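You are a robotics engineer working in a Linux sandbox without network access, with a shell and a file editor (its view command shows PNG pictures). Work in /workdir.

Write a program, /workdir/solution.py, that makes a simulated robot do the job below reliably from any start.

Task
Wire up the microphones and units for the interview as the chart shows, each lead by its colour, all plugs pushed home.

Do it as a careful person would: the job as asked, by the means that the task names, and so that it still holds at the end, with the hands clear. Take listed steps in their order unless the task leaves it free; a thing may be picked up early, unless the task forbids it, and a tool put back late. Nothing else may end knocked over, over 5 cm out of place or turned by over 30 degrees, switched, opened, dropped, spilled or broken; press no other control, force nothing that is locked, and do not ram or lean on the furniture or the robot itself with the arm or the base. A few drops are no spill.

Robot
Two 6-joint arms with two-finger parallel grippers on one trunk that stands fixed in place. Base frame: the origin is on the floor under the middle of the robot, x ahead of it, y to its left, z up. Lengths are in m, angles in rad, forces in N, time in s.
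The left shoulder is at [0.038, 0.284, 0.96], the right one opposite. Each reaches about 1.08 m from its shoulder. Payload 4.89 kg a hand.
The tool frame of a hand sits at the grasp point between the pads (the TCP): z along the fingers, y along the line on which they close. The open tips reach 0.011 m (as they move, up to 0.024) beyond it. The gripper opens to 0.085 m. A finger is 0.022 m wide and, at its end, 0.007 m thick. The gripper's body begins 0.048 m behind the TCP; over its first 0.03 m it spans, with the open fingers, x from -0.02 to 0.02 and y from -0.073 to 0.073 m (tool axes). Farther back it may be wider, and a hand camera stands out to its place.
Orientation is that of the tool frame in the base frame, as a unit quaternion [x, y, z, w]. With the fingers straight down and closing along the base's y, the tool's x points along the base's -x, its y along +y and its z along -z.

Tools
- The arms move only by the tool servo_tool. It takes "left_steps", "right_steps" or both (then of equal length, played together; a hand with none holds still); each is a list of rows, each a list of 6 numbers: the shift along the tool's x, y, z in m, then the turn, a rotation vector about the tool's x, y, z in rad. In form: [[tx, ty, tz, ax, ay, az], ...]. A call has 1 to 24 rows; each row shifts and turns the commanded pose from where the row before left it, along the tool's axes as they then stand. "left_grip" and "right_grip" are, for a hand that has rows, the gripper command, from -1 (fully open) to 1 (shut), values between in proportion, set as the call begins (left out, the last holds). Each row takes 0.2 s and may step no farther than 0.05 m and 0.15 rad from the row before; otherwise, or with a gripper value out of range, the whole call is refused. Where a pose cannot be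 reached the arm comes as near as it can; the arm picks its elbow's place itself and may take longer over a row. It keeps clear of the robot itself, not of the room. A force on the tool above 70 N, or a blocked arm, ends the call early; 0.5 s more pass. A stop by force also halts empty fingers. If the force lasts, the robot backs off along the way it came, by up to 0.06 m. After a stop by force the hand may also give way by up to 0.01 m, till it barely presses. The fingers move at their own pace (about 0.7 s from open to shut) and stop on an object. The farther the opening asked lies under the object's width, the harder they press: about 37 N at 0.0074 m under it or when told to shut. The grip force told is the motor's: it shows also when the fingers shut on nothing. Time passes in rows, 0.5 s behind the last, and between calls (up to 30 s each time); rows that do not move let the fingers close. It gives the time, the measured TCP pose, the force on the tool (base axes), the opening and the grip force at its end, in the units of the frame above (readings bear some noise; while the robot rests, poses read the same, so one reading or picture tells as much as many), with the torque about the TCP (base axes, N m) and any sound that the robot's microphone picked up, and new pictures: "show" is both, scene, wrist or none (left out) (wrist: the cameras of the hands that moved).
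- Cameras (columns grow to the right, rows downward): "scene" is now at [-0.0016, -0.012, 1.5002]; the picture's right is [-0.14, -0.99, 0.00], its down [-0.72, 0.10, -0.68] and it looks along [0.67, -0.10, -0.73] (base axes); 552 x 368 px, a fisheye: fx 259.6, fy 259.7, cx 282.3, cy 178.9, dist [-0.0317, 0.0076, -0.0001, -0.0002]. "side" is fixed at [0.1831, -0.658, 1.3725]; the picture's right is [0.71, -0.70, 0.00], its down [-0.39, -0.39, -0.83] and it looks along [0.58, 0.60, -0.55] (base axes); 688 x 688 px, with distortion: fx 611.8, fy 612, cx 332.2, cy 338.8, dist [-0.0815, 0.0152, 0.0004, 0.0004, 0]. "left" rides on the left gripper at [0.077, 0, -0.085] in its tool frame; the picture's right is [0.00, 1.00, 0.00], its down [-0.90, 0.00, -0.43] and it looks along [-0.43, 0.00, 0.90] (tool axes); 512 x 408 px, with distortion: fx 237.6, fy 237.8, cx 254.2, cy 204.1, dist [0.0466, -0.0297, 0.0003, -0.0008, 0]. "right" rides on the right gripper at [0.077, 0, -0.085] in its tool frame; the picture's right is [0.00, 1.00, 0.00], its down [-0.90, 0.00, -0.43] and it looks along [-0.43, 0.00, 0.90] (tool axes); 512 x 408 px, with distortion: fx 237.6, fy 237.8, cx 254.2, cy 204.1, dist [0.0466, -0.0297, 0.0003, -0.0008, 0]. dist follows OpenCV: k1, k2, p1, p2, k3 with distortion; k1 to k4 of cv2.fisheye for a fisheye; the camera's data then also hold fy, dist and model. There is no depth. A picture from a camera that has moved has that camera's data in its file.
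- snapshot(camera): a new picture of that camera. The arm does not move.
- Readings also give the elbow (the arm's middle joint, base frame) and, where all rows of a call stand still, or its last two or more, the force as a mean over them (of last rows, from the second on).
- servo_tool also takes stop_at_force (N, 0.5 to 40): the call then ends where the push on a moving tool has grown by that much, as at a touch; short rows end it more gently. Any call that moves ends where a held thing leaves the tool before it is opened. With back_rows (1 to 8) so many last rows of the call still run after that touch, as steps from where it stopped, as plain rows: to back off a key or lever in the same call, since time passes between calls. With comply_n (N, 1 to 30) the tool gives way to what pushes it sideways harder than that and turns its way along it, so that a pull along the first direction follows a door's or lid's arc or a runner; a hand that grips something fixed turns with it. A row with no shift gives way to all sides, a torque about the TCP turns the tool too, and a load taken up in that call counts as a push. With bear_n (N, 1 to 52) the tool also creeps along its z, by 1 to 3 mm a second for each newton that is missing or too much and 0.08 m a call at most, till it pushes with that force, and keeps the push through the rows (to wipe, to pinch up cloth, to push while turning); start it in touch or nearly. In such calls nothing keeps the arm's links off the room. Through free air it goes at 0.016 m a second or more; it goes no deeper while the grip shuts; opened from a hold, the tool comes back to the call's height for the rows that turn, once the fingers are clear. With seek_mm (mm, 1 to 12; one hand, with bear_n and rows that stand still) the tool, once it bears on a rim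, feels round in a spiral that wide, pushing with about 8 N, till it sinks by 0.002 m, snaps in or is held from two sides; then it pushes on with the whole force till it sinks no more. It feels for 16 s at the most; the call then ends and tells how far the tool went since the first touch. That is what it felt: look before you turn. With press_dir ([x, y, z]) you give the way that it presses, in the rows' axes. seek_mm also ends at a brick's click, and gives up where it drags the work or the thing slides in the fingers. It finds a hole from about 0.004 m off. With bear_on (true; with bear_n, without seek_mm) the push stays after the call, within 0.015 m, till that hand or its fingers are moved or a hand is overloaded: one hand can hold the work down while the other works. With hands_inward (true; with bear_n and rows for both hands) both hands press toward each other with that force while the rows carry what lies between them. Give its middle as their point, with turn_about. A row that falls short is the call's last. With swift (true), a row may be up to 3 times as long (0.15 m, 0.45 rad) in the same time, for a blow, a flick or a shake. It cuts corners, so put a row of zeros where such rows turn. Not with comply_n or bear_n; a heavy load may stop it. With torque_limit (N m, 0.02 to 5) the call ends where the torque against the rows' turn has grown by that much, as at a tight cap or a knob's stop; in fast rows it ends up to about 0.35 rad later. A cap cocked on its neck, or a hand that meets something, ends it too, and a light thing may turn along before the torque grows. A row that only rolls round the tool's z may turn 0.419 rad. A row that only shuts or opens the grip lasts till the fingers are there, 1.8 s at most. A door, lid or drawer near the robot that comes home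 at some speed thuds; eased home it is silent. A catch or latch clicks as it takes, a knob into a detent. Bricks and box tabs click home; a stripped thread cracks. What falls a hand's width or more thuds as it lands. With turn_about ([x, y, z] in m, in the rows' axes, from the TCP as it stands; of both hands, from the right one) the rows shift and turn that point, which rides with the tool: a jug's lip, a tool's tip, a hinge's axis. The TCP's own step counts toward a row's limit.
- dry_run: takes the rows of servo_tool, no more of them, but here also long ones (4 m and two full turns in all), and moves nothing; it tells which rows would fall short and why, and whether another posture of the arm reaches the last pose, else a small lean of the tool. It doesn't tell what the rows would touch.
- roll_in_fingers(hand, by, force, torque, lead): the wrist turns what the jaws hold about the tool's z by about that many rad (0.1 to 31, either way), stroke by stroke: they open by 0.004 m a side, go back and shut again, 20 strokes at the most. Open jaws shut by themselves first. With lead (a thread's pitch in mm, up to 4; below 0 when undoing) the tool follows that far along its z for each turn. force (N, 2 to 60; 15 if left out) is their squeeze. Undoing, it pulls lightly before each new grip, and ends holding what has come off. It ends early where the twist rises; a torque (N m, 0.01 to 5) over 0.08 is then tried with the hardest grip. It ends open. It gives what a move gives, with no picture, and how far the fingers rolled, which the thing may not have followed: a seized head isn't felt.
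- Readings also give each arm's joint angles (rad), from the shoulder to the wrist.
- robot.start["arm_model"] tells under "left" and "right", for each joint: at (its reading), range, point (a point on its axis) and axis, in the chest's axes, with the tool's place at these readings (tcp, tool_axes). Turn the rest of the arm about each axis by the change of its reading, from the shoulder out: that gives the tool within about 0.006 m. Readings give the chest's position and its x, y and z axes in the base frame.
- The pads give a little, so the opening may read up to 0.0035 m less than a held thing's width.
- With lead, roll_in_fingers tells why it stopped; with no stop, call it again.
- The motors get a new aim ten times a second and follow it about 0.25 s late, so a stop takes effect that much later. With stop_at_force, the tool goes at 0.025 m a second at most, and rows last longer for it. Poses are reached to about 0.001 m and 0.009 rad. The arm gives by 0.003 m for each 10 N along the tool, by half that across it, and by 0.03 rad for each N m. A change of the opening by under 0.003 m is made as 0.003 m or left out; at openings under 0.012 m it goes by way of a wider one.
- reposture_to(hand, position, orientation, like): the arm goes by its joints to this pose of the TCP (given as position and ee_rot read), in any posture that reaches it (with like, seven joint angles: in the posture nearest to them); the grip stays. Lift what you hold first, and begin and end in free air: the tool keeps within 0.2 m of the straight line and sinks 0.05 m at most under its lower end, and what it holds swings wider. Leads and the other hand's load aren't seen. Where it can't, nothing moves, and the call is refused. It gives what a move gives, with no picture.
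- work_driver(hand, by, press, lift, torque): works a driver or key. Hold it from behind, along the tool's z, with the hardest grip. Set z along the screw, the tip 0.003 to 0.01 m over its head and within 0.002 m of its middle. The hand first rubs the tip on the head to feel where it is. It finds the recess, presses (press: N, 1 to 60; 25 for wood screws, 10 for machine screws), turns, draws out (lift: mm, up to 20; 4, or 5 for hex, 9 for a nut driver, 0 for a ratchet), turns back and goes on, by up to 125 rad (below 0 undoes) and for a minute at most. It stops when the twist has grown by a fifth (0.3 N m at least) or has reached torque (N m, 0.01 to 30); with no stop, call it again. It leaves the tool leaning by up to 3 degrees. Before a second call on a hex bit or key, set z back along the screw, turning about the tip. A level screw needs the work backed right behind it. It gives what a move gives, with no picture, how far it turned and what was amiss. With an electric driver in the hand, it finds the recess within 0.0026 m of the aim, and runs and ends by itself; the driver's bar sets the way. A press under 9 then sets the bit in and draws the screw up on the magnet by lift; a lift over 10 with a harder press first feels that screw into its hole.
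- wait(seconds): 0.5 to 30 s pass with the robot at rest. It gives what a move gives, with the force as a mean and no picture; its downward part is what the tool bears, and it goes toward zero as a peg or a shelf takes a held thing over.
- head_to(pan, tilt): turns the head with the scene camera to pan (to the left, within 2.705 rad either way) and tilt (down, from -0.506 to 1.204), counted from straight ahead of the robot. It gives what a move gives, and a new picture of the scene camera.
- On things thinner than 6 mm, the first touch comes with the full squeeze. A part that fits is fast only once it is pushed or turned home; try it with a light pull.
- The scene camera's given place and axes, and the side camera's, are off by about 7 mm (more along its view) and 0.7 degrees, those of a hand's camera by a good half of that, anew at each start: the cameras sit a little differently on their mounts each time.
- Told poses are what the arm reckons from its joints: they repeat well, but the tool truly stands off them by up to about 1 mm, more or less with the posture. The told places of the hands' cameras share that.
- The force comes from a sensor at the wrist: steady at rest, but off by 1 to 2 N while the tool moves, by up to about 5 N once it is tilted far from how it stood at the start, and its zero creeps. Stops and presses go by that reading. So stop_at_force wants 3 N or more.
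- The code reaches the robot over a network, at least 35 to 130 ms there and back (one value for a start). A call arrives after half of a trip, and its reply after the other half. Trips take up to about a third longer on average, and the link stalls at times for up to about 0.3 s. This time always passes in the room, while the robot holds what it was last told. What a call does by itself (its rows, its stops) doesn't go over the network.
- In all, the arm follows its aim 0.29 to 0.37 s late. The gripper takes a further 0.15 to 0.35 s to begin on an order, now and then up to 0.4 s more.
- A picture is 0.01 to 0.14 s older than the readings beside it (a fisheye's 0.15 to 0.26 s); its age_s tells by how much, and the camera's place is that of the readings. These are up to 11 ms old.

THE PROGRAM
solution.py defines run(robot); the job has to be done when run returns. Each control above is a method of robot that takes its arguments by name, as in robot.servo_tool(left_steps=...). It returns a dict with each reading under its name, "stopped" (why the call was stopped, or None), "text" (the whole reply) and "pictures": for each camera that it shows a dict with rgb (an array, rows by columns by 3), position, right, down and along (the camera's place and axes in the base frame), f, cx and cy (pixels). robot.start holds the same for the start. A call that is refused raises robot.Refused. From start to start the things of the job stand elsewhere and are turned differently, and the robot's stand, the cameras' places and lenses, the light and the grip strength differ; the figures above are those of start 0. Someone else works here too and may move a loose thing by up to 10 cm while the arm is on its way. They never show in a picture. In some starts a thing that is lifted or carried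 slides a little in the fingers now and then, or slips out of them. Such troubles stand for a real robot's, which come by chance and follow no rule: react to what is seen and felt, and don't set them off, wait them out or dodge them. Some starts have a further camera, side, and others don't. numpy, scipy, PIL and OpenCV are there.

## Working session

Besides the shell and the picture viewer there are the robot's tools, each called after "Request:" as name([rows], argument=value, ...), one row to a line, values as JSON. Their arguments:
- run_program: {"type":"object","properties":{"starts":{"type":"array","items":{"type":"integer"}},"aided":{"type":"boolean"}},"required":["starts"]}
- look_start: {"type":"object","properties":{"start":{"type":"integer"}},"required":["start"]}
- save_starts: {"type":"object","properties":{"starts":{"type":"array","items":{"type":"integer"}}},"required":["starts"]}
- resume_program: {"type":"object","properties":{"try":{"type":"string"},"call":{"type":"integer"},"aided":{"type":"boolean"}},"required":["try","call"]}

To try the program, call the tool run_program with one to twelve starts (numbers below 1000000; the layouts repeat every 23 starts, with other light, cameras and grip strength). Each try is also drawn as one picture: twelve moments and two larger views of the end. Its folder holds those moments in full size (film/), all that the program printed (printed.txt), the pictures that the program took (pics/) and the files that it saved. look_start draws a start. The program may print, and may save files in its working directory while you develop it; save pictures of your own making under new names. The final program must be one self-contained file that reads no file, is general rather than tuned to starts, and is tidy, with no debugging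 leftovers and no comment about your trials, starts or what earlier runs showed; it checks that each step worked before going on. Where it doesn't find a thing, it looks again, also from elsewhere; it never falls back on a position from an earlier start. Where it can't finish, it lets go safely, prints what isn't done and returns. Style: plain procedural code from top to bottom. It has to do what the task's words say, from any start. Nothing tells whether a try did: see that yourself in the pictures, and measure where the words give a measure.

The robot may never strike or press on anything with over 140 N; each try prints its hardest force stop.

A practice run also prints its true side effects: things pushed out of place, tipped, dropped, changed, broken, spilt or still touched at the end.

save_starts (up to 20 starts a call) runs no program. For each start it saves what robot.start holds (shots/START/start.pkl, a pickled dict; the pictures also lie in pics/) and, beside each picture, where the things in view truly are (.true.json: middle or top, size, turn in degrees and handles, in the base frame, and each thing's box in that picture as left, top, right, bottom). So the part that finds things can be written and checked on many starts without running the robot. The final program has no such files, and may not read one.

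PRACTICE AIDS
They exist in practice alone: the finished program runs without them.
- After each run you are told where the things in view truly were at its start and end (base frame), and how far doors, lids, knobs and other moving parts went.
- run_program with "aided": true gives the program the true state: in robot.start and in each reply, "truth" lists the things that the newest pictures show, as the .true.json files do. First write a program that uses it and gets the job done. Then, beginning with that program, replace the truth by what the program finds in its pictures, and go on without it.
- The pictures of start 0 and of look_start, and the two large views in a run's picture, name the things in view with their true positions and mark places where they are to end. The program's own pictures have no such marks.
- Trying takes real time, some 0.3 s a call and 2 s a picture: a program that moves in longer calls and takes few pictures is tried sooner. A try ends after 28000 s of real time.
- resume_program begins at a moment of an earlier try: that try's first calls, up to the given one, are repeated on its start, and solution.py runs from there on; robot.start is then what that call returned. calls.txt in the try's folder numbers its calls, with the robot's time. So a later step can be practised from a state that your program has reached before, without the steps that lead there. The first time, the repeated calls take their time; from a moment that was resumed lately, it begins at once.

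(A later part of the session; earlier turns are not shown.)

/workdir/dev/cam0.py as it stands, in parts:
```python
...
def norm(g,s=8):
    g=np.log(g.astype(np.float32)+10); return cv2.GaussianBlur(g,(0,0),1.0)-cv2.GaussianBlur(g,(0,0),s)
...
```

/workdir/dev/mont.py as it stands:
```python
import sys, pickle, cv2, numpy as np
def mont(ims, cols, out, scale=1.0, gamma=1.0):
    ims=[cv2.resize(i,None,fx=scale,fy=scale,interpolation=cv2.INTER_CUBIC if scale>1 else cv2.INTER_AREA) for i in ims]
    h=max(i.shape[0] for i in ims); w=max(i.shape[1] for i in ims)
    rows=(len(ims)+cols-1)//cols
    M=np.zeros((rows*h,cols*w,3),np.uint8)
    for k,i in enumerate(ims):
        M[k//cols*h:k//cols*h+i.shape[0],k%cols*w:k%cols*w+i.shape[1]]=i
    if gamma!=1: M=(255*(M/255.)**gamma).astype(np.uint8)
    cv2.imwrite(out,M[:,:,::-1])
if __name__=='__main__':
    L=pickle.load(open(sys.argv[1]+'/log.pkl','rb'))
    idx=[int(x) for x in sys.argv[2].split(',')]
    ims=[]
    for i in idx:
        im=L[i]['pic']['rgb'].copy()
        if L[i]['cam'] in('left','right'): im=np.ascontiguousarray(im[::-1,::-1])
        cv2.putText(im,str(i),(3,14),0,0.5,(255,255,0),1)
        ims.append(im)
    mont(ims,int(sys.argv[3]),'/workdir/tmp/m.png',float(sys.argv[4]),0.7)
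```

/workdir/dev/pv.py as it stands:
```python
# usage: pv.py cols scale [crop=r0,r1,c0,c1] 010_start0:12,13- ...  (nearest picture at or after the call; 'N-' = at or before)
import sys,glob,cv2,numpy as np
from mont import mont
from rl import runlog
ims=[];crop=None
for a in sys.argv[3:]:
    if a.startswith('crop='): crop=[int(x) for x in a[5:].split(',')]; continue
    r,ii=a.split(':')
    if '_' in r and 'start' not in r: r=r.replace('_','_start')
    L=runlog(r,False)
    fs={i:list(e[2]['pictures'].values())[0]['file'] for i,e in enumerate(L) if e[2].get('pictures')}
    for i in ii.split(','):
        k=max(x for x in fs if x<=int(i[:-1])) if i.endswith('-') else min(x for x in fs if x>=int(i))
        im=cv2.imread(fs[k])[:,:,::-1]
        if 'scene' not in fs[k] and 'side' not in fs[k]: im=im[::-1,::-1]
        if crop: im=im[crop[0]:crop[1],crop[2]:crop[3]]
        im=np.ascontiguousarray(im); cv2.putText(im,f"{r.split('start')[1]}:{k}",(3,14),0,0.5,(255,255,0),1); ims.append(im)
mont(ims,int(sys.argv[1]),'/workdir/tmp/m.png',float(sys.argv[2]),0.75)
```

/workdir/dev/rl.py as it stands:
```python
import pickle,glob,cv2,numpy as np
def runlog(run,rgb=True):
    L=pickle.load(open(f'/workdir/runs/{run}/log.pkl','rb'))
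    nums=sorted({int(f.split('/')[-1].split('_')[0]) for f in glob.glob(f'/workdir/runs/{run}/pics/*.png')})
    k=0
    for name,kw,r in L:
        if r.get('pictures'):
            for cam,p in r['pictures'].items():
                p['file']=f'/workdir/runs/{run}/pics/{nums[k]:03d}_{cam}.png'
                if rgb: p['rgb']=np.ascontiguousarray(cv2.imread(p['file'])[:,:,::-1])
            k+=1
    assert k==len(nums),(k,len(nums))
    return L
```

View /workdir/runs/010_start6/film.png

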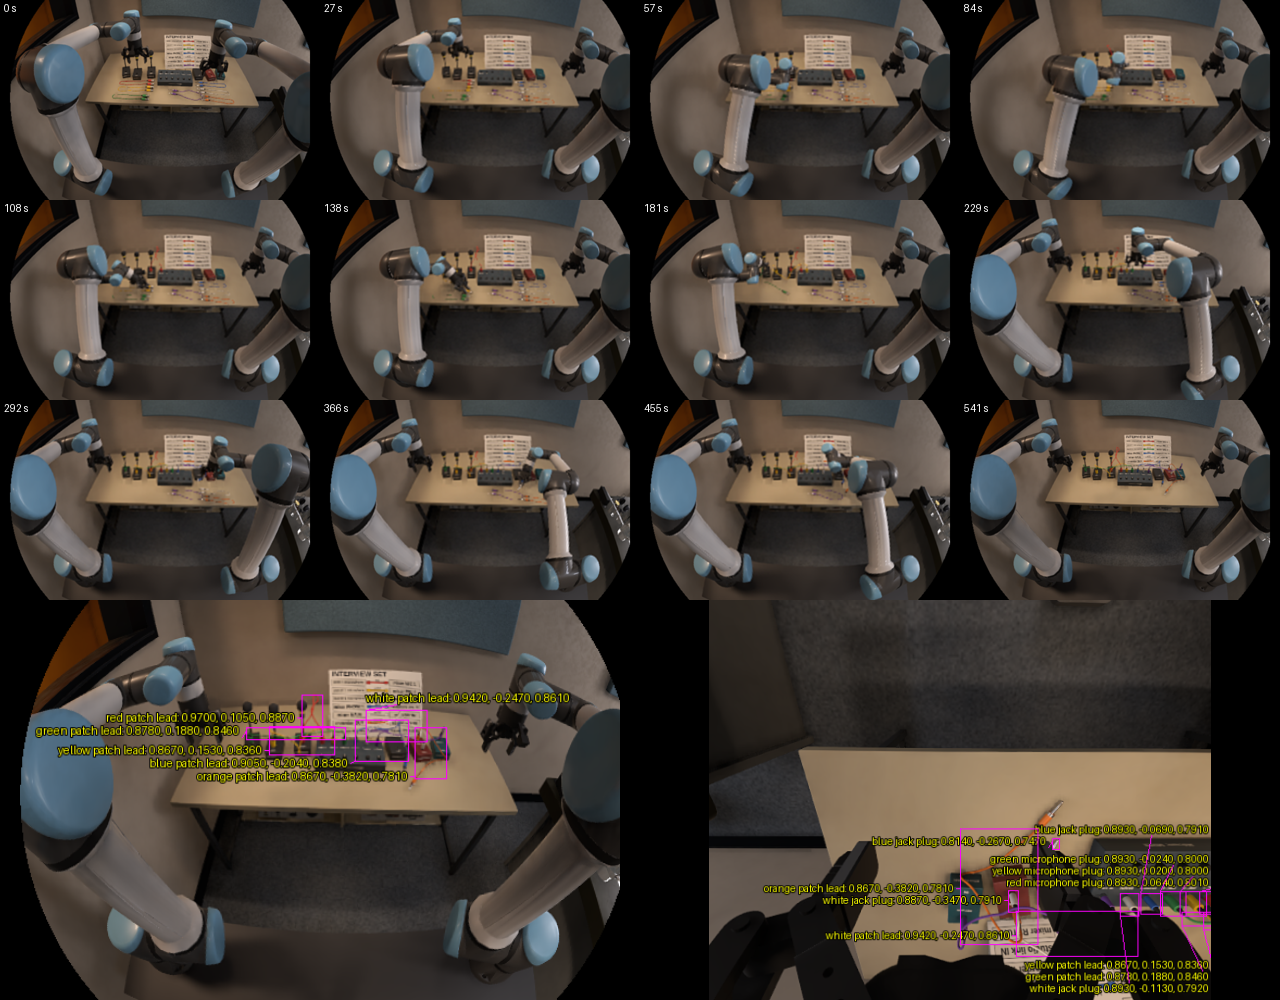

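```bash
cd /workdir && grep -v "^\[.*\] \(plugs\|boxes\|mixer\|calibration\)" runs/010_start6/printed.txt | cut -c1-190 | head -150
```

```text
[10 27s] --- red [('host', 'OUT'), ('mixer', 'MIC 1')]
[12 32s] plan [0.786 0.131 0.75 ] ('host', 'OUT') [45.  0.] [0, 0.029400000000000003] 0.47
[13 38s] close look [ 0.6 -0.1  0. ] [0.025 0.    0.   ] 1.1055607738949007 True
[15 41s] touch 0.2 [-0.3, -0.2, 8.4]
[18 44s] grip 0.0192 [-1.1, -0.3, 2.8] (array([0.0128, 0.    , 0.0352]), array([0.7039, 0.    , 0.7103]))
[20 50s] socket ('host', 'OUT') yaw 0 [-0.1 -0.9  0. ] 0.83
[22 54s] try 0 0 depth 6.7 [-2.7, -2.5, 2.7]
[23 55s] push 4 off [-1.  -0.4  2.7] [ 0.  -0.4 -0.1] [-5.5, -0.3, 11.8] [-0.24, 0.17, -0.08] False
[24 56s] push 11 off [-1.  -0.2  1. ] [ 0.  -1.1 -0.1] [-7.0, 0.3, 19.6] [-0.21, -0.04, -0.02] True
[25 58s] seated off [-0.6 -0.4  1. ] [-3.7, -1.6, 3.6]
[27 62s] --- red [('mixer', 'MIC 1')]
[29 66s] plan [0.835 0.131 0.75 ] ('mixer', 'MIC 1') [45. 13.] [-0.002, 0.029400000000000003] 1.74
[30 71s] close look [-0.5 -0.1  0. ] [ 0. -0.  0.] 1.1068926425207233 True
[32 75s] touch -0.3 [-2.7, -0.9, 8.6]
[35 78s] grip 0.0192 [-1.0, -1.0, 3.7] (array([ 0.009 , -0.    ,  0.0397]), array([0.7083, 0.    , 0.7059]))
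[37 84s] socket ('mixer', 'MIC 1') yaw 0 [-0.4 -0.5  0. ] 0.89
[39 87s] try 0 0 depth 5.5 [-0.7, 2.1, 5.3]
[40 89s] push 4 off [0.2 0.2 1.9] [-0.  -0.5  0.4] [-2.2, 2.0, 11.9] [-0.12, 0.0, 0.0] True
[41 90s] seated off [0.3 0.1 1.9] [-0.3, 0.6, 4.9]
[43 93s] --- yellow [('guest 1', 'OUT'), ('mixer', 'MIC 2')]
[45 97s] plan [0.749 0.131 0.75 ] ('guest 1', 'OUT') [45.  0.] [0.002, 0.029400000000000003] 0.71
[46 103s] close look [-0.   0.4  0. ] [0.017 0.    0.   ] 1.0156422322726857 True
[48 106s] touch 0.1 [-1.4, 0.7, 8.0]
[51 109s] grip 0.0192 [-1.5, -1.5, 2.3] (array([0.0124, 0.    , 0.0359]), array([ 0.7071, -0.    ,  0.7071]))
[53 116s] socket ('guest 1', 'OUT') yaw 0 [0.1 0.2 0. ] 0.84
[55 119s] try 0 0 depth 5.8 [-0.7, -3.0, 5.2]
[56 120s] push 4 off [-0.4 -0.7  3. ] [-0.1 -0.6 -0. ] [-2.6, -1.1, 13.1] [-0.28, -0.05, -0.11] False
[57 122s] push 11 off [-0.2 -0.5  1. ] [-0.1 -1.2  0.1] [-1.7, -0.7, 20.9] [-0.26, 0.11, -0.03] True
[58 123s] seated off [-0.2 -0.5  1.1] [1.7, -2.3, 2.3]
[60 126s] --- yellow [('mixer', 'MIC 2')]
[62 130s] plan [0.7   0.133 0.75 ] ('mixer', 'MIC 2') [45.  0.] [0, 0.029400000000000003] 0.63
[63 135s] close look [0.1 0.5 0. ] [ 0.011 -0.005  0.   ] 1.0656414173898248 True
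[65 138s] touch 0.1 [-3.0, -2.1, 8.8]
[68 142s] grip 0.0195 [-0.4, -1.4, 1.0] (array([ 0.0122, -0.    ,  0.0356]), array([ 0.7063, -0.    ,  0.7079]))
[70 148s] socket ('mixer', 'MIC 2') yaw 15 [-0.2 -0.2  0. ] 0.9
[72 151s] try 0 0 depth 3.1 [0.1, -0.6, 7.6]
[73 152s] push 4 off [-0.1 -0.9  6.7] [-0.1 -0.9 -0.1] [-1.9, -0.1, 15.6] [-0.1, -0.05, -0.01] False
[74 154s] push 11 off [-0.3 -1.   5. ] [ 0.1 -1.2  0.2] [-5.1, 1.4, 25.4] [-0.05, -0.13, -0.05] False
[75 155s] push 18 off [ 0.1 -0.5  0.5] [ 0.  -1.8  0.2] [-3.6, 1.7, 30.1] [-0.07, -0.05, 0.0] True
[76 156s] seated off [-0.2 -0.6  0.8] [-1.3, -1.8, 2.7]
[78 159s] --- green [('guest 2', 'OUT'), ('mixer', 'MIC 3')]
[80 163s] plan [0.632 0.154 0.75 ] ('guest 2', 'OUT') [45.  0.] [-0.002, 0.029400000000000003] 0.66
[81 168s] close look [-1.5  0.7  0. ] [-0.023  0.001  0.   ] 1.0925659395399552 True
[83 172s] touch 0.0 [-1.9, -0.1, 10.3]
[86 175s] grip 0.0192 [-0.6, -1.9, 1.6] (array([ 0.0119, -0.    ,  0.0354]), array([0.7084, 0.    , 0.7058]))
[88 180s] socket ('guest 2', 'OUT') yaw 0 [-0.1  0.   0. ] 0.77
[90 184s] try 0 0 depth 3.8 [-0.9, 0.6, 7.0]
[91 185s] push 4 off [-0.1  0.1  5.6] [ 0.2 -0.7  0.2] [-2.4, 0.6, 17.1] [-0.1, 0.07, 0.02] False
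[92 187s] push 11 off [ 0.2 -0.2  0.7] [ 0.3 -0.9 -0. ] [-3.0, -0.5, 19.7] [0.0, -0.04, 0.06] True
[93 188s] seated off [ 0.1 -0.2  0.7] [0.2, -0.6, 2.9]
[95 191s] --- green [('mixer', 'MIC 3')]
[97 196s] plan [0.693 0.155 0.75 ] ('mixer', 'MIC 3') [45.  0.] [0, 0.029400000000000003] 0.63
[98 199s] close look [ 0.1 -0.5  0. ] [ 0.018 -0.011  0.   ] 1.0881042440610365 True
[100 202s] touch 0.2 [-2.9, -1.3, 6.7]
[103 206s] grip 0.0195 [-0.7, -1.2, 1.2] (array([0.0121, 0.    , 0.0363]), array([0.708 , 0.    , 0.7062]))
[105 212s] socket ('mixer', 'MIC 3') yaw 15 [-0.3 -0.4  0. ] 0.68
[107 215s] try 0 0 depth 4.0 [0.1, -0.7, 5.1]
[108 216s] push 4 off [-0.3 -0.4  5.5] [-0.2 -0.7  0.4] [-3.0, 0.1, 13.3] [-0.15, 0.17, 0.01] False
[109 218s] push 11 off [-0.1 -0.4  0.7] [-0.2 -0.9  0.4] [-3.3, 0.5, 17.4] [-0.17, 0.19, 0.0] True
[110 219s] seated off [-0.2 -0.4  0.8] [1.1, -1.7, 0.5]
[120 246s] --- blue [('mixer', 'PHONES'), ('amp', 'IN')]
[122 252s] plan [ 0.788 -0.234  0.749] ('mixer', 'PHONES') [45.  0.] [0, 0.0238] 0.35
[123 260s] close look [ 0.3 -0.6  0. ] [-0.005  0.     0.   ] 1.0975191366104857 True
[125 263s] touch -1.1 [0.8, 1.1, 4.2]
[128 266s] grip 0.014 [2.3, 0.7, -0.5] (array([0.0102, 0.    , 0.0364]), array([ 0.7062, -0.    ,  0.7081]))
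[130 272s] socket ('mixer', 'PHONES') yaw 0 [0.3 0.1 0. ] 0.86
[132 276s] try 0 0 depth 8.3 [2.1, -2.6, 1.5]
[133 278s] push 4 off [-0.1 -0.7  2.8] [ 0.  -0.6 -0.1] [1.1, -3.9, 12.7] [0.3, 0.23, 0.32] False
[134 279s] push 11 off [ 0.1 -0.9 -2. ] [ 0.1 -0.9 -0.2] [0.3, -3.2, 16.4] [0.16, 0.26, 0.2] True
[135 280s] seated off [ 0.  -0.9 -2. ] [2.6, -2.1, 4.2]
[137 284s] --- blue [('amp', 'IN')]
[139 287s] no plan
[139 287s] --- white [('mixer', 'MAIN'), ('recorder', 'IN')]
[141 294s] plan [ 0.716 -0.234  0.749] ('mixer', 'MAIN') [45.  0.] [0, 0.0238] 0.35
[142 301s] close look [ 0.4 -0.5  0. ] [-0.004  0.     0.   ] 1.0824179804906073 True
[144 304s] touch -1.0 [1.2, 1.8, 3.9]
[147 308s] grip 0.014 [2.3, 1.3, 0.0] (array([0.01  , 0.    , 0.0374]), array([ 0.7089, -0.    ,  0.7053]))
[149 314s] socket ('mixer', 'MAIN') yaw 0 [ 0.3 -0.1  0. ] 0.83
[151 318s] try 0 0 depth 7.7 [1.4, -4.5, 1.0]
[152 320s] push 4 off [ 0.7 -0.5  5. ] [-0.  -1.2 -0.3] [-0.5, -5.6, 14.7] [0.15, 0.07, 0.16] False
[153 321s] push 11 off [ 0.8 -0.4 -1.9] [ 0.  -1.2 -0.4] [-1.2, -5.9, 14.9] [0.13, 0.08, 0.15] True
[154 322s] seated off [ 0.6 -0.5 -1.8] [0.8, -5.2, 3.5]
[156 326s] --- white [('recorder', 'IN')]
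[158 330s] plan [ 0.766 -0.223  0.749] ('recorder', 'IN') [38.  0.] [0.002, 0.0238] 0.77
[159 336s] close look [-3.7 -9.6  0. ] [-0.012 -0.019  0.   ] 1.0666557428959227 True
[159 336s] --- white [('recorder', 'IN')]
[161 340s] plan [ 0.76  -0.232  0.756] ('recorder', 'IN') [45.  0.] [0, 0.0238] 0.89
[163 348s] close look [  1.7  -0.1 -15.2] [ 0.012  0.017 -0.076] 1.1216951279926042 False
[163 348s] --- white [('recorder', 'IN')]
[165 353s] plan [ 0.76  -0.234  0.754] ('recorder', 'IN') [45.  0.] [0, 0.0238] 0.85
[167 360s] close look [ 1.1 -0.2 -5.5] [-0.004 -0.006  0.013] 1.1279514713339185 True
[169 363s] touch -1.2 [-0.1, 1.4, 1.4]
[172 367s] grip 0.0135 [-0.2, 1.7, 1.0] (array([ 0.0099, -0.    ,  0.0378]), array([0.708 , 0.    , 0.7062]))
[174 372s] socket ('recorder', 'IN') yaw 0 [-0.3  0.2  0. ] 0.64
[176 375s] try 0 0 depth 2.4 [0.1, -1.9, 9.2]
[179 379s] try 2.2 0 depth 2.6 [0.9, -1.9, 8.2]
[182 382s] try -2.2 0 depth 3.0 [0.6, -2.2, 8.4]
[183 382s] STOPPED stopped in row 8 (right hand): the held thing left the tool; the commanded pose is now the measured one
[183 385s] push 4 off [-4.3 -0.2  0.6] [-0.1 -0.1 -0.3] [-2.9, -2.3, 2.2] [0.25, 0.34, 0.24] False
[184 386s] seated off [-3.9 -0.6  0.6] [-8.3, -1.8, 5.1]
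[185 386s] STOPPED stopped in row 4 (right hand): the held thing left the tool; the commanded pose is now the measured one
[185 387s] --- white [('recorder', 'IN')]
[187 391s] plan [ 0.891 -0.348  0.807] ('recorder', 'IN') [45.  0.] [0, 0.0238] 0.85
[189 398s] close look [ 3.3 -0.2 -1.1] [ 0.22  -0.08  -0.091] 0.8739067580448356 False
[193 404s] grip 0.014 [1.1, 1.0, 1.6] (array([ 0.0107, -0.    ,  0.0372]), array([0.7089, 0.    , 0.7053]))
[195 407s] socket ('recorder', 'IN') yaw 0 [ 0.6 -0.5  0. ] 0.66
[197 410s] try 0 0 depth 7.9 [1.5, -5.0, 1.6]
[198 412s] push 4 off [ 2.4 -0.7  6. ] [-0.1 -0.9 -0. ] [4.9, -3.2, 18.5] [0.18, 0.14, 0.23] False
[199 414s] push 11 off [ 3.3 -0.9 -1.9] [-0.1 -1.3 -0. ] [6.8, -3.2, 17.8] [0.21, -0.02, 0.25] False
[200 415s] push 18 off [ 3.2 -0.8 -5.1] [-0.1 -1.4 -0. ] [5.8, -3.0, 23.9] [0.24, 0.08, 0.26] True
[201 416s] seated off [ 2.9 -0.7 -5.1] [8.1, -3.1, 4.5]
[203 420s] --- orange [('recorder', 'OUT'), ('link', 'IN')]
[205 424s] plan [ 0.642 -0.251  0.749] ('recorder', 'OUT') [45.  0.] [0, 0.0238] 0.98
[206 431s] close look [-0.1  0.2  0. ] [ 0.004 -0.     0.   ] 1.0150588994757055 True
[208 434s] touch -1.2 [0.6, 1.8, 6.6]
[211 438s] grip 0.014 [2.9, 0.7, -0.9] (array([ 0.0113, -0.    ,  0.0374]), array([ 0.7085, -0.    ,  0.7057]))
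[213 443s] socket ('recorder', 'OUT') yaw -60 [0.8 0.1 0. ] 0.79
[215 446s] try 0 0 depth 7.8 [-2.3, -2.8, 2.7]
[216 449s] push 4 off [ 0.4 -1.   2.7] [-0.5 -0.6 -0.2] [-1.5, -4.7, 12.7] [0.28, -0.08, 0.27] False
[217 450s] push 11 off [ 0.7 -1.2 -3.4] [-0.5 -0.6 -0.3] [-3.0, -5.6, 14.3] [0.17, 0.04, 0.13] True
[218 451s] seated off [ 0.5 -1.  -3.3] [1.5, -4.8, 3.6]
[220 455s] --- orange [('link', 'IN')]
[224 463s] no plan
[224 463s] --- purple [('link', 'RETURN'), ('mixer', 'RETURN')]
[226 470s] plan [ 0.695 -0.019  0.749] ('link', 'RETURN') [45.  0.] [0, 0.0238] 0.35
[227 477s] close look [-0.1 -0.3  0. ] [-0.014  0.003  0.   ] 1.0991322114354092 True
[229 480s] touch -0.8 [0.9, 0.0, 6.8]
[232 484s] grip 0.014 [2.6, 0.6, 0.0] (array([ 0.0111, -0.    ,  0.0371]), array([ 0.7067, -0.    ,  0.7075]))
[234 491s] socket ('link', 'RETURN') yaw 0 [0.6 0.1 0. ] 0.85
[236 494s] try 0 0 depth 8.1 [1.4, -5.0, 2.2]
[237 496s] push 4 off [ 1.2 -0.7  8.5] [-0.3 -1.2  0. ] [0.7, -2.1, 21.5] [0.13, 0.11, 0.19] False
[238 498s] push 11 off [ 1.1 -0.9  1.5] [-0.3 -1.3  0. ] [-0.5, -3.0, 21.9] [0.24, 0.12, 0.26] False
[239 499s] push 18 off [ 1.1 -0.7 -2.5] [-0.3 -1.6  0. ] [-1.6, -2.3, 25.1] [0.21, -0.12, 0.23] False
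[240 500s] push 25 off [ 1.1 -0.6 -6.1] [-0.2 -1.8 -0.1] [-1.4, -3.0, 31.0] [0.26, 0.01, 0.26] True
[241 502s] seated off [ 0.6 -0.6 -6.2] [3.1, -3.1, 4.4]
[243 505s] --- purple [('mixer', 'RETURN')]
[245 510s] plan [ 0.788 -0.213  0.749] ('mixer', 'RETURN') [24. -7.] [0.002, 0.0238] 2.07
[246 514s] close look [-0.3 -0.2  0. ] [-0.011 -0.011  0.   ] 1.1060267686843877 True
[248 518s] touch -1.2 [-0.6, 1.7, 5.8]
[251 521s] grip 0.0135 [1.0, 1.5, -1.3] (array([0.0187, 0.    , 0.0321]), array([0.9139, 0.    , 0.4059]))
[253 527s] socket ('mixer', 'RETURN') yaw 0 [1.  0.3 0. ] 0.56
[255 530s] try 0 0 depth 9.4 [2.5, -5.7, 1.9]
[256 532s] push 4 off [ 0.3 -0.7  1.2] [-0.1 -0.7 -0.1] [3.1, -6.1, 12.7] [0.11, 0.26, 0.35] False
[257 534s] push 11 off [ 0.3 -0.9 -2.8] [-0.1 -0.9 -0.1] [1.9, -6.7, 17.9] [0.12, 0.16, 0.35] True
[258 535s] seated off [ 0.4 -0.9 -2.8] [3.4, -6.5, 5.6]
Not done: the blue lead is not in amp IN.
Not done: the orange lead is not in link IN.
CPU 66.334181007 END 541.1 seated 12
```

```bash
cd /workdir && python3 dev/pv.py 3 0.85 010_6:29,118,122,139,158,224 && python3 - <<'E'
import sys; sys.path.insert(0,'dev')
from rl import runlog
L=runlog('010_start6',False)
for i in (0,133,134,183,184,185): 
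    print(i,L[i][0],{k:(len(v) if isinstance(v,list) else v) for k,v in L[i][1].items()}); print(L[i][2]['text'] if i in (134,183) else '')
print(L[134][2].keys())
E
```

```text
0 start {}

133 servo_tool {'right_steps': 8}

134 servo_tool {'right_steps': 3}
time: 279.2
left_position: [0.5787, 0.3741, 1.0516]
left_ee_rot: [-0.002, 1.0, 0.0, -0.001]
left_force: [0.3, -1.1, 0.0]
left_torque: [0.15, 0.06, 0.01]
left_finger_gap: 0.0853
left_grasp_force: 0.1
left_joint angles: [-0.173, 0.054, 0.0, 1.751, 1.801, 1.571, -0.168]
left_elbow: [0.084, 0.417, 1.3839]
right_position: [0.8748, -0.0689, 0.8167]
right_ee_rot: [0.002, 0.921, 0.0, 0.389]
right_force: [0.3, -3.2, 16.4]
right_torque: [0.16, 0.26, 0.2]
right_finger_gap: 0.014
right_grasp_force: 30.6
right_joint angles: [0.318, 1.018, 0.0, 1.306, 3.096, 1.798, 0.229]
right_elbow: [0.4009, -0.301, 1.183]
right joints allow a turn about the tool's z of: [2.793, -3.142]
chest position: [-0.0005, -0.0, 0.9598]
chest axes: [[1.0, 0.0, 0.0004], [0.0, 1.0, 0.0], [-0.0004, 0.0, 1.0]]
head pan, tilt: [0.04, 0.853]
heard: snap
183 servo_tool {'right_steps': 8}
time: 384.7
left_position: [0.5789, 0.3741, 1.0513]
left_ee_rot: [-0.002, 1.0, 0.0, -0.001]
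left_force: [-0.1, 0.0, 0.2]
left_torque: [-0.01, -0.02, 0.01]
left_finger_gap: 0.0853
left_grasp_force: 0.0
left_joint angles: [-0.171, 0.054, 0.0, 1.751, 1.801, 1.571, -0.168]
left_elbow: [0.0841, 0.4168, 1.3841]
right_position: [0.8615, -0.3462, 0.8203]
right_ee_rot: [0.002, 0.923, -0.002, 0.384]
right_force: [-2.9, -2.3, 2.2]
right_torque: [0.25, 0.34, 0.24]
right_finger_gap: 0.0
right_grasp_force: 20.9
right_joint angles: [-0.094, 0.857, 0.0, 1.663, 3.306, 1.508, -0.065]
right_elbow: [0.3799, -0.4431, 1.238]
right joints allow a turn about the tool's z of: [2.967, -2.967]
chest position: [-0.0002, -0.0, 0.9598]
chest axes: [[1.0, 0.0001, 0.0002], [-0.0001, 1.0, 0.0], [-0.0002, 0.0, 1.0]]
head pan, tilt: [0.04, 0.853]
stopped in row 8 (right hand): the held thing left the tool; the commanded pose is now the measured one
184 servo_tool {'right_steps': 3}

185 servo_tool {'right_steps': 6}

dict_keys(['stopped', 'text', 'time', 'left_position', 'left_ee_rot', 'left_force', 'left_torque', 'left_finger_gap', 'left_grasp_force', 'left_joint angles', 'left_elbow', 'right_position', 'right_ee_rot', 'right_force', 'right_torque', 'right_finger_gap', 'right_grasp_force', 'right_joint angles', 'right_elbow', "right joints allow a turn about the tool's z of", 'chest position', 'chest axes', 'head pan, tilt', 'heard', 'truth', 'pictures'])
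```

View /workdir/tmp/m.png

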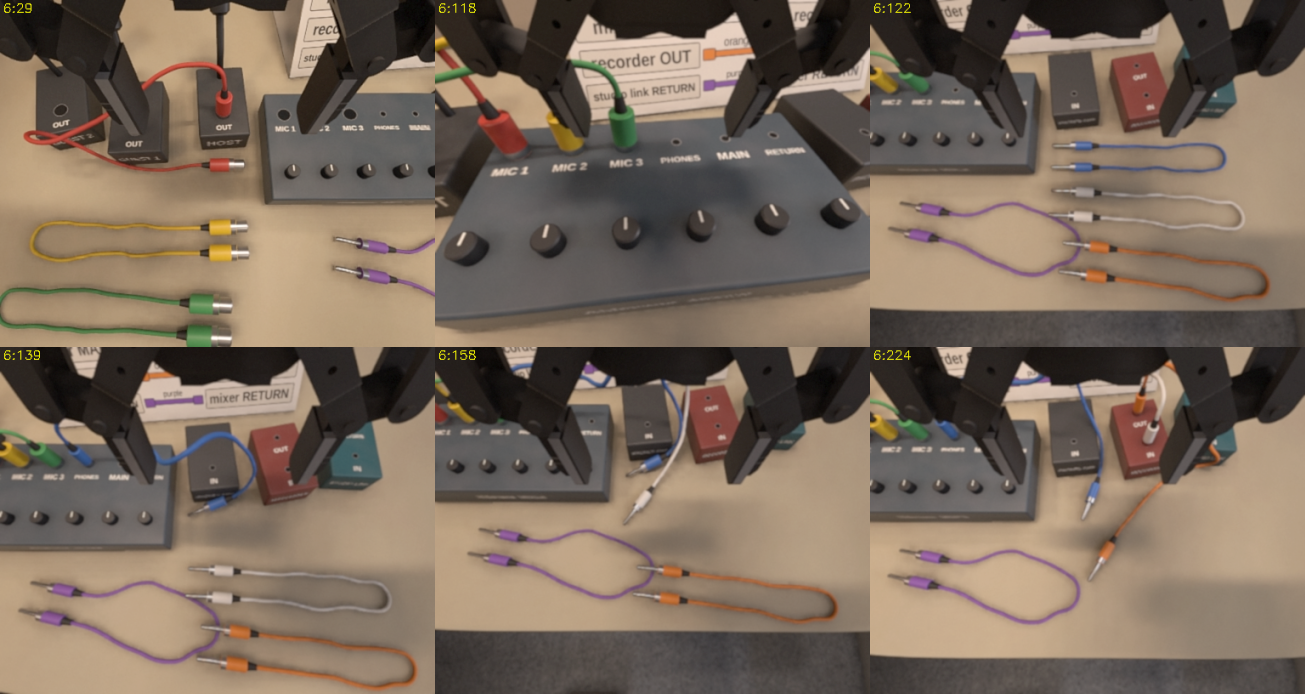

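```bash
cd /workdir && cat > dev/a1.py <<'E'
import sys,re; sys.path.insert(0,'dev')
from rl import runlog
import numpy as np
for s in (0,2,3,5,6,7):
    L=runlog(f'010_start{s}',False)
    P=open(f'runs/010_start{s}/printed.txt').read().splitlines()
    push={int(l[1:].split()[0]):l for l in P if '] push' in l}
    out=[]
    for i,(n,kw,r) in enumerate(L):
        if r.get('heard'):
            h='left' if 'left_steps' in kw else 'right'
            out.append(f"{i}:{r['heard']}{'' if i in push else '(!)'}{r[h+'_force'][2]:.0f}")
    print(s,'grip',max(r['left_grasp_force'] for _,_,r in L),max(r['right_grasp_force'] for _,_,r in L),' '.join(out).replace('snap','s'))
E
python3 dev/a1.py; for s in 0 3 7; do echo == $s; grep -B14 -A1 "seated" runs/010_start$s/printed.txt | awk '/socket/{buf=""} {buf=buf"\n"$0} /seated/{if (prev ~ /False/) print buf} {prev=$0}' | cut -c1-150; done
```

```text
0 grip 37.8 37.6 24:s18 65:s19 82:s20 98:s10 115:s21 132:s18 159:s28 178:s12 202:s21 219:s14 250:s(!)-4
2 grip 30.5 30.2 24:s17 43:s17 61:s28 78:s15 95:s19 120:s16 139:s14
3 grip 39.4 39.7 24:s18 41:s18 58:s17 75:s16 92:s16 109:s16 134:s15 153:s16 172:s14 190:s21
5 grip 37.5 37.4 24:s20 43:s21 60:s20 77:s22 94:s19 119:s14 138:s14 156:s23 174:s22 208:s13
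6 grip 31.4 31.6 24:s20 40:s12 57:s21 75:s30 92:s20 109:s17 134:s16 153:s15 200:s24 217:s14 240:s31 257:s18
7 grip 36.9 36.7 24:s18 47:s28 64:s18 81:s18 98:s17 123:s16 142:s15 281:s17
== 0

[232 468s] socket ('link', 'IN') yaw 0 [-0.5 -0.9  0. ] 0.89
[234 472s] try 0 0 depth 1.3 [0.5, -1.3, 9.1]
[237 476s] try 2.2 0 depth 1.3 [0.6, -0.9, 9.2]
[240 479s] try -2.2 0 depth 6.7 [1.5, -1.3, -0.1]
[241 482s] push 4 off [-1.1 -0.2 16.2] [-0.5 -2.7  0.1] [2.3, -0.5, 31.0] [0.15, -0.53, 0.18] False
[242 483s] push 11 off [-0.8 -0.8 -3.1] [-0.3 -1.3  0.1] [6.7, -0.5, 11.4] [0.16, -0.27, 0.19] False
[243 484s] push 18 off [-0.4 -0.7 -4.6] [-0.4 -2.   0. ] [3.6, -1.3, 20.1] [0.17, -0.36, 0.16] False
[244 486s] push 25 off [  0.   -0.4 -10.9] [-0.3 -2.1  0.1] [4.4, -0.6, 20.7] [0.13, -0.45, 0.11] False
[245 487s] push 32 off [  0.1  -0.5 -11. ] [-0.3 -2.5  0.2] [6.2, -1.5, 33.8] [0.24, -0.41, 0.19] False
[246 488s] push 39 off [  0.3  -0.4 -11. ] [-0.3 -2.9  0.3] [5.7, -1.3, 46.7] [0.27, -0.44, 0.21] False
[247 490s] seated off [ -1.   -0.5 -10.9] [6.8, -1.8, -1.9]
== 3

[232 501s] socket ('link', 'RETURN') yaw -75 [ 0.6 -0.9  0. ] 0.47
[234 504s] try 0 0 depth 7.1 [-0.9, 1.4, 0.3]
[235 506s] push 4 off [-0.3  0.8  7.8] [-0.9 -0.4 -0. ] [-6.1, 0.8, 19.7] [-0.37, 0.05, -0.06] False
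[236 508s] push 11 off [-0.1  0.4  4.6] [-1.3 -0.5 -0.2] [-8.0, 0.0, 25.7] [-0.46, 0.04, -0.05] False
[237 509s] push 18 off [-0.2 -0.2 -1.3] [-1.4 -0.5 -0.4] [-11.9, -1.3, 27.5] [-0.49, 0.12, -0.17] False
[238 510s] push 25 off [-0.3 -1.  -6.7] [-1.6 -0.5 -0.3] [-13.6, -2.0, 30.3] [-0.56, 0.1, -0.03] False
[239 511s] push 32 off [-0.7 -0.8 -7.7] [-1.8 -0.5 -0.3] [-13.5, -3.9, 41.3] [-0.65, 0.29, -0.08] False
[240 513s] push 39 off [-0.3 -0.9 -8.2] [-2.1 -0.6 -0.4] [-16.8, -2.9, 52.5] [-0.76, 0.44, -0.18] False
[241 514s] seated off [-0.7 -0.2 -8.3] [-4.1, -0.6, 2.3]
== 7

[155 321s] socket ('recorder', 'IN') yaw 0 [ 0.5 -0.6  0. ] 0.91
[157 324s] try 0 0 depth 8.6 [-2.1, 3.2, 0.8]
[158 326s] push 4 off [0.9 0.5 8.5] [-0.3 -1.5  0.1] [-3.7, 2.5, 21.6] [-0.01, -0.73, -0.08] False
[159 328s] push 11 off [0.9 0.4 2.1] [-0.1 -1.5  0.2] [-2.2, 3.5, 22.4] [0.09, -0.77, -0.01] False
[160 329s] push 18 off [ 0.2  0.5 -9.3] [-0.2 -1.   0.2] [-1.7, 4.4, 15.8] [0.02, -0.64, -0.03] False
[161 330s] push 25 off [  0.5   0.7 -11.2] [-0.1 -1.3  0.2] [-4.2, 3.9, 25.1] [0.06, -0.55, -0.02] False
[162 332s] push 32 off [  0.6   0.7 -11.1] [-0.2 -1.9  0.3] [-5.6, 4.0, 37.5] [0.05, -0.55, -0.03] False
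[163 333s] push 39 off [  0.6   0.7 -11.2] [-0.3 -2.3  0.4] [-6.1, 4.0, 49.7] [0.04, -0.53, -0.01] False
[164 334s] seated off [  0.2   0.7 -11.2] [-1.4, 4.8, 4.8]

[244 499s] socket ('link', 'RETURN') yaw 0 [ 0.4 -1.6  0. ] 0.94
[246 502s] try 0 0 depth 1.1 [0.0, 0.5, 14.1]
[249 506s] try 2.2 0 depth 2.0 [-1.2, 1.4, 13.7]
[252 509s] try -2.2 0 depth 2.4 [-0.7, 1.8, 12.8]
[255 512s] try 0 2.2 depth 3.0 [-1.2, 0.7, 12.1]
[256 515s] push 4 off [5.6 2.4 8.1] [-0.4 -2.2  0.3] [10.2, 0.9, 20.7] [-0.09, -0.77, -0.08] False
[257 516s] push 11 off [ 5.9  2.2 -1. ] [-0.4 -1.8  0.2] [10.8, 1.3, 18.1] [-0.13, -0.62, -0.13] False
[258 517s] push 18 off [  2.9   2.4 -11.2] [-0.1 -1.3  0.1] [3.3, 1.3, 13.9] [-0.05, -0.48, -0.15] False
[259 518s] push 25 off [  3.    2.3 -11.1] [-0.3 -1.8  0.1] [1.4, 1.4, 25.0] [-0.04, -0.53, -0.17] False
[260 520s] push 32 off [  3.1   2.5 -11.2] [-0.2 -2.4  0.3] [-0.2, 1.3, 35.3] [0.01, -0.62, -0.17] False
[261 521s] push 39 off [  3.1   2.5 -11.1] [-0.3 -2.7  0.2] [-1.4, 1.7, 46.3] [-0.01, -0.57, -0.17] False
[262 523s] seated off [  1.3   2.6 -11.4] [1.9, 0.2, 5.6]
```

```bash
cd /workdir && cat > dev/a2.py <<'E'
import sys,re; sys.path.insert(0,'dev')
from rl import runlog
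import numpy as np
from scipy.spatial.transform import Rotation
np.set_printoptions(precision=1,suppress=True,linewidth=200)
for s in (0,2,3,5,6,7):
    L=runlog(f'010_start{s}',False)
    P=open(f'runs/010_start{s}/printed.txt').read().splitlines()
    col=None
    for k,l in enumerate(P):
        if '] --- ' in l: col=l.split('--- ')[1].split()[0]
        if '] grip' in l:
            gi=int(l[1:].split()[0]); held=eval(l[l.index('(array'):].replace('array','np.array'))
        if '] touch' in l: touch=l.split()[3]
        if '] plan' in l: way=l[l.index(') [')+2:].split(']')[0]
        if '] socket' in l and col in ('red','yellow','green','blue','white'):
            i=int(l[1:].split()[0]); h='left' if col in ('red','yellow','green') else 'right'
            tries=[x for x in P[k+1:k+9]]; n=0
            while n<len(tries) and '] try' in tries[n]: n+=1
            o=[]
            for j in (gi,i):
                r=L[j][2]; p=np.array(r[h+'_position']); R=Rotation.from_quat(r[h+'_ee_rot']).as_matrix()
                T=[t for t in r['truth'] if col in t['name'] and 'plug' in t['name']]
                if s==0 and col=='red' and j==i: print(T[0])
                if not T: o.append(None); continue
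                key=[k for k in T[0] if k in('middle','top','position','pos')][0]
                t=min(T,key=lambda t:np.linalg.norm(np.array(t[key])-p))
                c=R.T@(np.array(t[key])-p); e=c-(held[0]-held[1]*(0.0154 if h=='left' else 0.00785))
                up=np.array([held[1][2],0,-held[1][0]])
                o.append(np.array([e@held[1],e@up,e[1]])*1000)
            print(s,col,way,'touch',touch,'grip(along,up,y)',o[0],'hover',o[1],'|',[' '.join(t.split()[3:7]) for t in tries[:n]][-1:])
E
python3 dev/a2.py
```

```text
Traceback (most recent call last):
  File "/workdir/dev/a2.py", line 26, in <module>
    key=[k for k in T[0] if k in('middle','top','position','pos')][0]
        ~~~~~~~~~~~~~~~~~~~~~~~~~~~~~~~~~~~~~~~~~~~~~~~~~~~~~~~~~~^^^
IndexError: list index out of range
```

```bash
cd /workdir && python3 - <<'E'
import sys; sys.path.insert(0,'dev')
from rl import runlog
L=runlog('010_start0',False)
for t in L[20][2]['truth'][:5]: print(t)
E
```

```text
{'name': 'red patch lead', 'centre': [0.86, 0.266, 0.833], 'corners': [[0.852, 0.349, 0.85], [0.835, 0.344, 0.865], [0.836, 0.19, 0.75], [0.894, 0.161, 0.871]], 'top_z': 0.902}
{'name': 'red microphone plug', 'centre': [0.894, 0.161, 0.842], 'size': [0.02, 0.02, 0.061], 'yaw': 169.0, 'tilt': 1, 'foot_top_z': [0.812, 0.873]}
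{'name': 'red microphone plug', 'centre': [0.836, 0.161, 0.75], 'size': [0.02, 0.02, 0.061], 'yaw': -2.0, 'tilt': 90, 'foot_top_z': [0.736, 0.763]}
{'name': 'yellow patch lead', 'centre': [0.735, 0.288, 0.744], 'corners': [[0.753, 0.385, 0.742], [0.723, 0.388, 0.742], [0.718, 0.174, 0.75], [0.752, 0.174, 0.75]], 'top_z': 0.75}
{'name': 'yellow microphone plug', 'centre': [0.718, 0.146, 0.75], 'size': [0.02, 0.02, 0.061], 'yaw': 0.0, 'tilt': 90, 'foot_top_z': [0.74, 0.76]}
```

```bash
cd /workdir && sed -i "s/('middle','top','position','pos')/('centre',)/; s/if s==0 and col=='red' and j==i: print(T\[0\])/pass/; s/o.append(np.array(\[e@held\[1\],e@up,e\[1\]\])\*1000)/o.append(str(np.array([e@held[1],e@up,e[1]])*1000)+' t%s'%t.get('tilt'))/" dev/a2.py && python3 dev/a2.py
```

```text
0 red [45.  0. touch 0.7 grip(along,up,y) [-0.8  0.5 -0.7] t90 hover [-0.1 -0.4 -0.2] t1 | ['0 0 depth 6.2']
0 red [38.  7. touch 3.0 grip(along,up,y) [ 0.5 -2.7  0.2] t90 hover [-0.4 -3.   0.6] t1 | ['-4.4 0 depth 5.8']
0 yellow [45.  0. touch 0.8 grip(along,up,y) [ 0.4 -0.1 -0.3] t90 hover [-0.3 -0.5  0.5] t1 | ['0 0 depth 4.0']
0 yellow [45.  0. touch 0.7 grip(along,up,y) [ 0.5  0.2 -0.7] t90 hover [-0.5 -0.9 -0. ] t1 | ['0 0 depth 6.0']
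0 green [45.  0. touch 1.0 grip(along,up,y) [-0.2 -0.  -0. ] t90 hover [ 0.  -0.5 -0.2] t1 | ['0 0 depth 6.3']
0 green [45.  0. touch 0.7 grip(along,up,y) [-0.2  0.3  0.5] t90 hover [-0.1 -0.1  0.1] t1 | ['0 0 depth 6.0']
0 blue [45.  0. touch -1.0 grip(along,up,y) [-0.1 -0.6  0.4] t90 hover [ 0.9 -0.6 -0.1] t1 | ['0 0 depth 7.8']
0 white [45.  0. touch -1.2 grip(along,up,y) [-0.1 -0.4  0.3] t90 hover [ 0.4 -0.2 -0.1] t0 | ['0 0 depth 8.2']
0 white [45.  0. touch -1.3 grip(along,up,y) [ 0.2  0.7 -0.5] t84 hover [ 0.2  0.7 -0. ] t6 | ['-2.2 0 depth 7.2']
2 red [45.  0. touch 0.4 grip(along,up,y) [ 0.9 -0.3  0.7] t90 hover [ 0.3 -0.5  0.1] t0 | ['0 0 depth 5.4']
2 yellow [45.  0. touch 0.2 grip(along,up,y) [1.2 0.  0.5] t90 hover [ 0.8  0.1 -0.2] t2 | ['0 0 depth 3.6']
2 yellow [45.  0. touch 0.2 grip(along,up,y) [ 0.4  0.1 -0.1] t90 hover [ 1.  -0.  -0.7] t1 | ['0 0 depth 3.5']
2 green [45.  0. touch 0.3 grip(along,up,y) [ 0.2 -0.1 -0.2] t90 hover [-0.   0.4 -0. ] t1 | ['0 0 depth 4.1']
2 green [45.  0. touch 0.2 grip(along,up,y) [0.3 0.1 0.8] t90 hover [ 0.1 -0.5  0.1] t1 | ['0 0 depth 6.7']
2 blue [45.  0. touch -1.3 grip(along,up,y) [ 0.1 -0.2  0. ] t90 hover [-0.3 -0.8 -0.1] t1 | ['0 0 depth 7.8']
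2 white [45.  0. touch -1.1 grip(along,up,y) [-0.6 -0.4 -0.2] t90 hover [ 0.  -0.  -0.1] t3 | ['0 0 depth 7.6']
3 red [45.  0. touch 0.8 grip(along,up,y) [ 0.6 -0.3  0.4] t90 hover [ 0.1 -0.9 -0.2] t1 | ['0 0 depth 6.8']
3 red [31. 13. touch 0.1 grip(along,up,y) [ 0.3  0.6 -0.3] t90 hover [ 0.1  0.5 -0.3] t1 | ['0 0 depth 5.0']
3 yellow [45.  0. touch 0.1 grip(along,up,y) [-1.   0.2  0.6] t90 hover [-1.1  0.5  0.3] t1 | ['0 0 depth 5.2']
3 yellow [45.  0. touch 0.5 grip(along,up,y) [-1.6 -0.1 -0.1] t90 hover [-1.2 -0.3  0.1] t2 | ['0 0 depth 5.0']
3 green [45.  0. touch 0.3 grip(along,up,y) [-0.9  0.2 -0.3] t90 hover [-0.6 -0.3  0.1] t1 | ['0 0 depth 5.1']
3 green [45.  0. touch 0.3 grip(along,up,y) [0.  0.2 0. ] t90 hover [-0.8  0.3 -0.3] t0 | ['0 0 depth 4.8']
3 blue [45. -7. touch -0.6 grip(along,up,y) [0.7 0.2 0.6] t90 hover [-0.4  0.3  0.9] t1 | ['0 0 depth 8.4']
3 white [45.  0. touch -0.4 grip(along,up,y) [0.6 0.  0.3] t90 hover [0.6 0.2 0.6] t2 | ['0 0 depth 8.6']
5 red [45.  0. touch 0.5 grip(along,up,y) [ 1.3 -0.1  0.4] t90 hover [ 1.5 -0.  -0.6] t1 | ['0 0 depth 5.6']
5 yellow [45.  0. touch 0.4 grip(along,up,y) [-0.2 -0.9  0.1] t90 hover [ 0.6 -0.2 -0.8] t1 | ['0 0 depth 4.0']
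5 yellow [45.  0. touch 0.3 grip(along,up,y) [0.3 0.1 0.3] t90 hover [0.9 0.2 0. ] t1 | ['0 0 depth 3.5']
5 green [45.  0. touch 0.4 grip(along,up,y) [0.6 0.1 0.8] t90 hover [ 1.7  0.1 -1.1] t1 | ['0 0 depth 3.3']
5 green [45.  0. touch 0.3 grip(along,up,y) [0.2 0.2 0.5] t90 hover [-0.2  0.9 -0.8] t1 | ['0 0 depth 3.4']
5 blue [45.  0. touch -2.2 grip(along,up,y) [ 1.4 -1.  -0.2] t90 hover [ 3.4  0.1 -0.4] t1 | ['0 0 depth 8.7']
5 white [45.  0. touch -2.4 grip(along,up,y) [ 0.9 -0.8  0.2] t90 hover [ 2.7 -0.5 -1. ] t1 | ['0 0 depth 8.4']
5 white [45.  0. touch -2.5 grip(along,up,y) [ 1.7 -0.7 -0. ] t90 hover [ 2.6  0.1 -0.7] t2 | ['0 0 depth 7.6']
6 red [45.  0. touch 0.2 grip(along,up,y) [ 0.3 -0.7  0.4] t90 hover [ 0.8 -1.2 -0.1] t1 | ['0 0 depth 6.7']
6 red [45. 13. touch -0.3 grip(along,up,y) [1.3 0.6 0.6] t90 hover [ 0.6  1.1 -0.4] t1 | ['0 0 depth 5.5']
6 yellow [45.  0. touch 0.1 grip(along,up,y) [ 0.3 -0.   0. ] t90 hover [0.8 0.7 0.2] t1 | ['0 0 depth 5.8']
6 yellow [45.  0. touch 0.1 grip(along,up,y) [ 1.1 -0.1  0.5] t90 hover [ 0.5 -0.2  0.2] t1 | ['0 0 depth 3.1']
6 green [45.  0. touch 0.0 grip(along,up,y) [0.6 0.1 0.3] t90 hover [1.1 0.2 0.3] t1 | ['0 0 depth 3.8']
6 green [45.  0. touch 0.2 grip(along,up,y) [ 1.1 -0.3  0.3] t90 hover [ 0.9 -0.2  0.5] t1 | ['0 0 depth 4.0']
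6 blue [45.  0. touch -1.1 grip(along,up,y) [ 0.3 -0.8 -0.7] t90 hover [1.2 0.9 0.2] t1 | ['0 0 depth 8.3']
6 white [45.  0. touch -1.0 grip(along,up,y) [ 0.2 -1.  -0.9] t90 hover [ 0.4 -0.2  0.5] t0 | ['0 0 depth 7.7']
6 white [45.  0. touch -1.2 grip(along,up,y) [-0.4 -0.1 -0.1] t80 hover [-0.7  0.8  0.6] t9 | ['-2.2 0 depth 3.0']
6 white [45.  0. touch -1.2 grip(along,up,y) [-2.   2.   0.6] t14 hover [-1.2  2.6  1.1] t3 | ['0 0 depth 7.9']
7 red [45.  0. touch -0.5 grip(along,up,y) [ 1.7  0.1 -0.6] t90 hover [ 1.2 -0.7  0.3] t1 | ['0 0 depth 4.2']
7 yellow [45.  0. touch -0.5 grip(along,up,y) [ 1.4 -0.1 -0.1] t90 hover [ 1.2  0.1 -0.3] t5 | ['2.2 0 depth 3.9']
7 yellow [45.  0. touch -0.4 grip(along,up,y) [1.3 0.  0.1] t90 hover [ 1.5 -0.5  0.5] t1 | ['0 0 depth 6.1']
7 green [45.  0. touch -0.5 grip(along,up,y) [ 1.9  0.1 -0.4] t90 hover [ 1.1 -0.7 -0.4] t1 | ['0 0 depth 3.6']
7 green [45.  0. touch -0.7 grip(along,up,y) [ 1.  -1.  -0.3] t90 hover [ 0.9 -1.4 -1. ] t1 | ['0 0 depth 5.6']
7 blue [45.  0. touch -2.0 grip(along,up,y) [1.5 0.  0.9] t90 hover [ 1.3 -1.   0.1] t1 | ['0 0 depth 8.5']
7 white [45.  0. touch -2.0 grip(along,up,y) [1.6 0.1 0.5] t90 hover [ 0.9 -0.4 -0.1] t1 | ['0 0 depth 8.0']
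7 white [38.  0. touch -1.8 grip(along,up,y) [ 1.  -0.2  0.2] t90 hover [ 1.  -0.1  0.1] t1 | ['0 0 depth 8.6']
7 white [45.  0. touch -1.8 grip(along,up,y) [ 1.2 -0.2 -0.6] t5 hover [ 0.9 -0.4  0.2] t4 | []
7 white [45.  0. touch -1.8 grip(along,up,y) [ 0.4 -0.   0.4] t1 hover [1.3 0.9 0. ] t4 | []
7 white [45.  0. touch -1.8 grip(along,up,y) [0.7 0.7 0.4] t1 hover [ 0.7  1.1 -0.2] t5 | []
7 white [45.  0. touch -1.8 grip(along,up,y) [-0.1 -3.4  0.1] t6 hover [ 0.7 -8.   1.5] t16 | []
```

```bash
cd /workdir && for s in 0 6 7; do grep -E "\] (socket|grip)" runs/010_start$s/printed.txt | awk '{printf "%s%s ", $1, ($3=="grip"?"g":$4$5)}' | tr -d "[(',)"; echo; done; python3 dev/pv.py 6 3.2 crop=60,215,222,290 010_0:176,174,195,193,232 010_6:174,172,149 010_7:58,56,79,77
```

```text
18g 20hostOUT 41g 43mixerMIC 76g 78guest1 93g 95mixerMIC 109g 111guest2 126g 128mixerMIC 151g 153mixerPHONES 172g 174mixerMAIN 189g 191recorderIN 213g 215recorderOUT 230g 232linkIN 266g 282g 292g 302g 312g 322g 332g 
18g 20hostOUT 35g 37mixerMIC 51g 53guest1 68g 70mixerMIC 86g 88guest2 103g 105mixerMIC 128g 130mixerPHONES 147g 149mixerMAIN 172g 174recorderIN 193g 195recorderIN 211g 213recorderOUT 232g 234linkRETURN 251g 253mixerRETURN 
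18g 20hostOUT 37g 39guest1 58g 60mixerMIC 75g 77guest2 92g 94mixerMIC 117g 119mixerPHONES 136g 138mixerMAIN 153g 155recorderIN 177g 179recorderIN 191g 193recorderIN 205g 207recorderIN 221g 223recorderIN 241g 244linkRETURN 275g 277linkRETURN 
```

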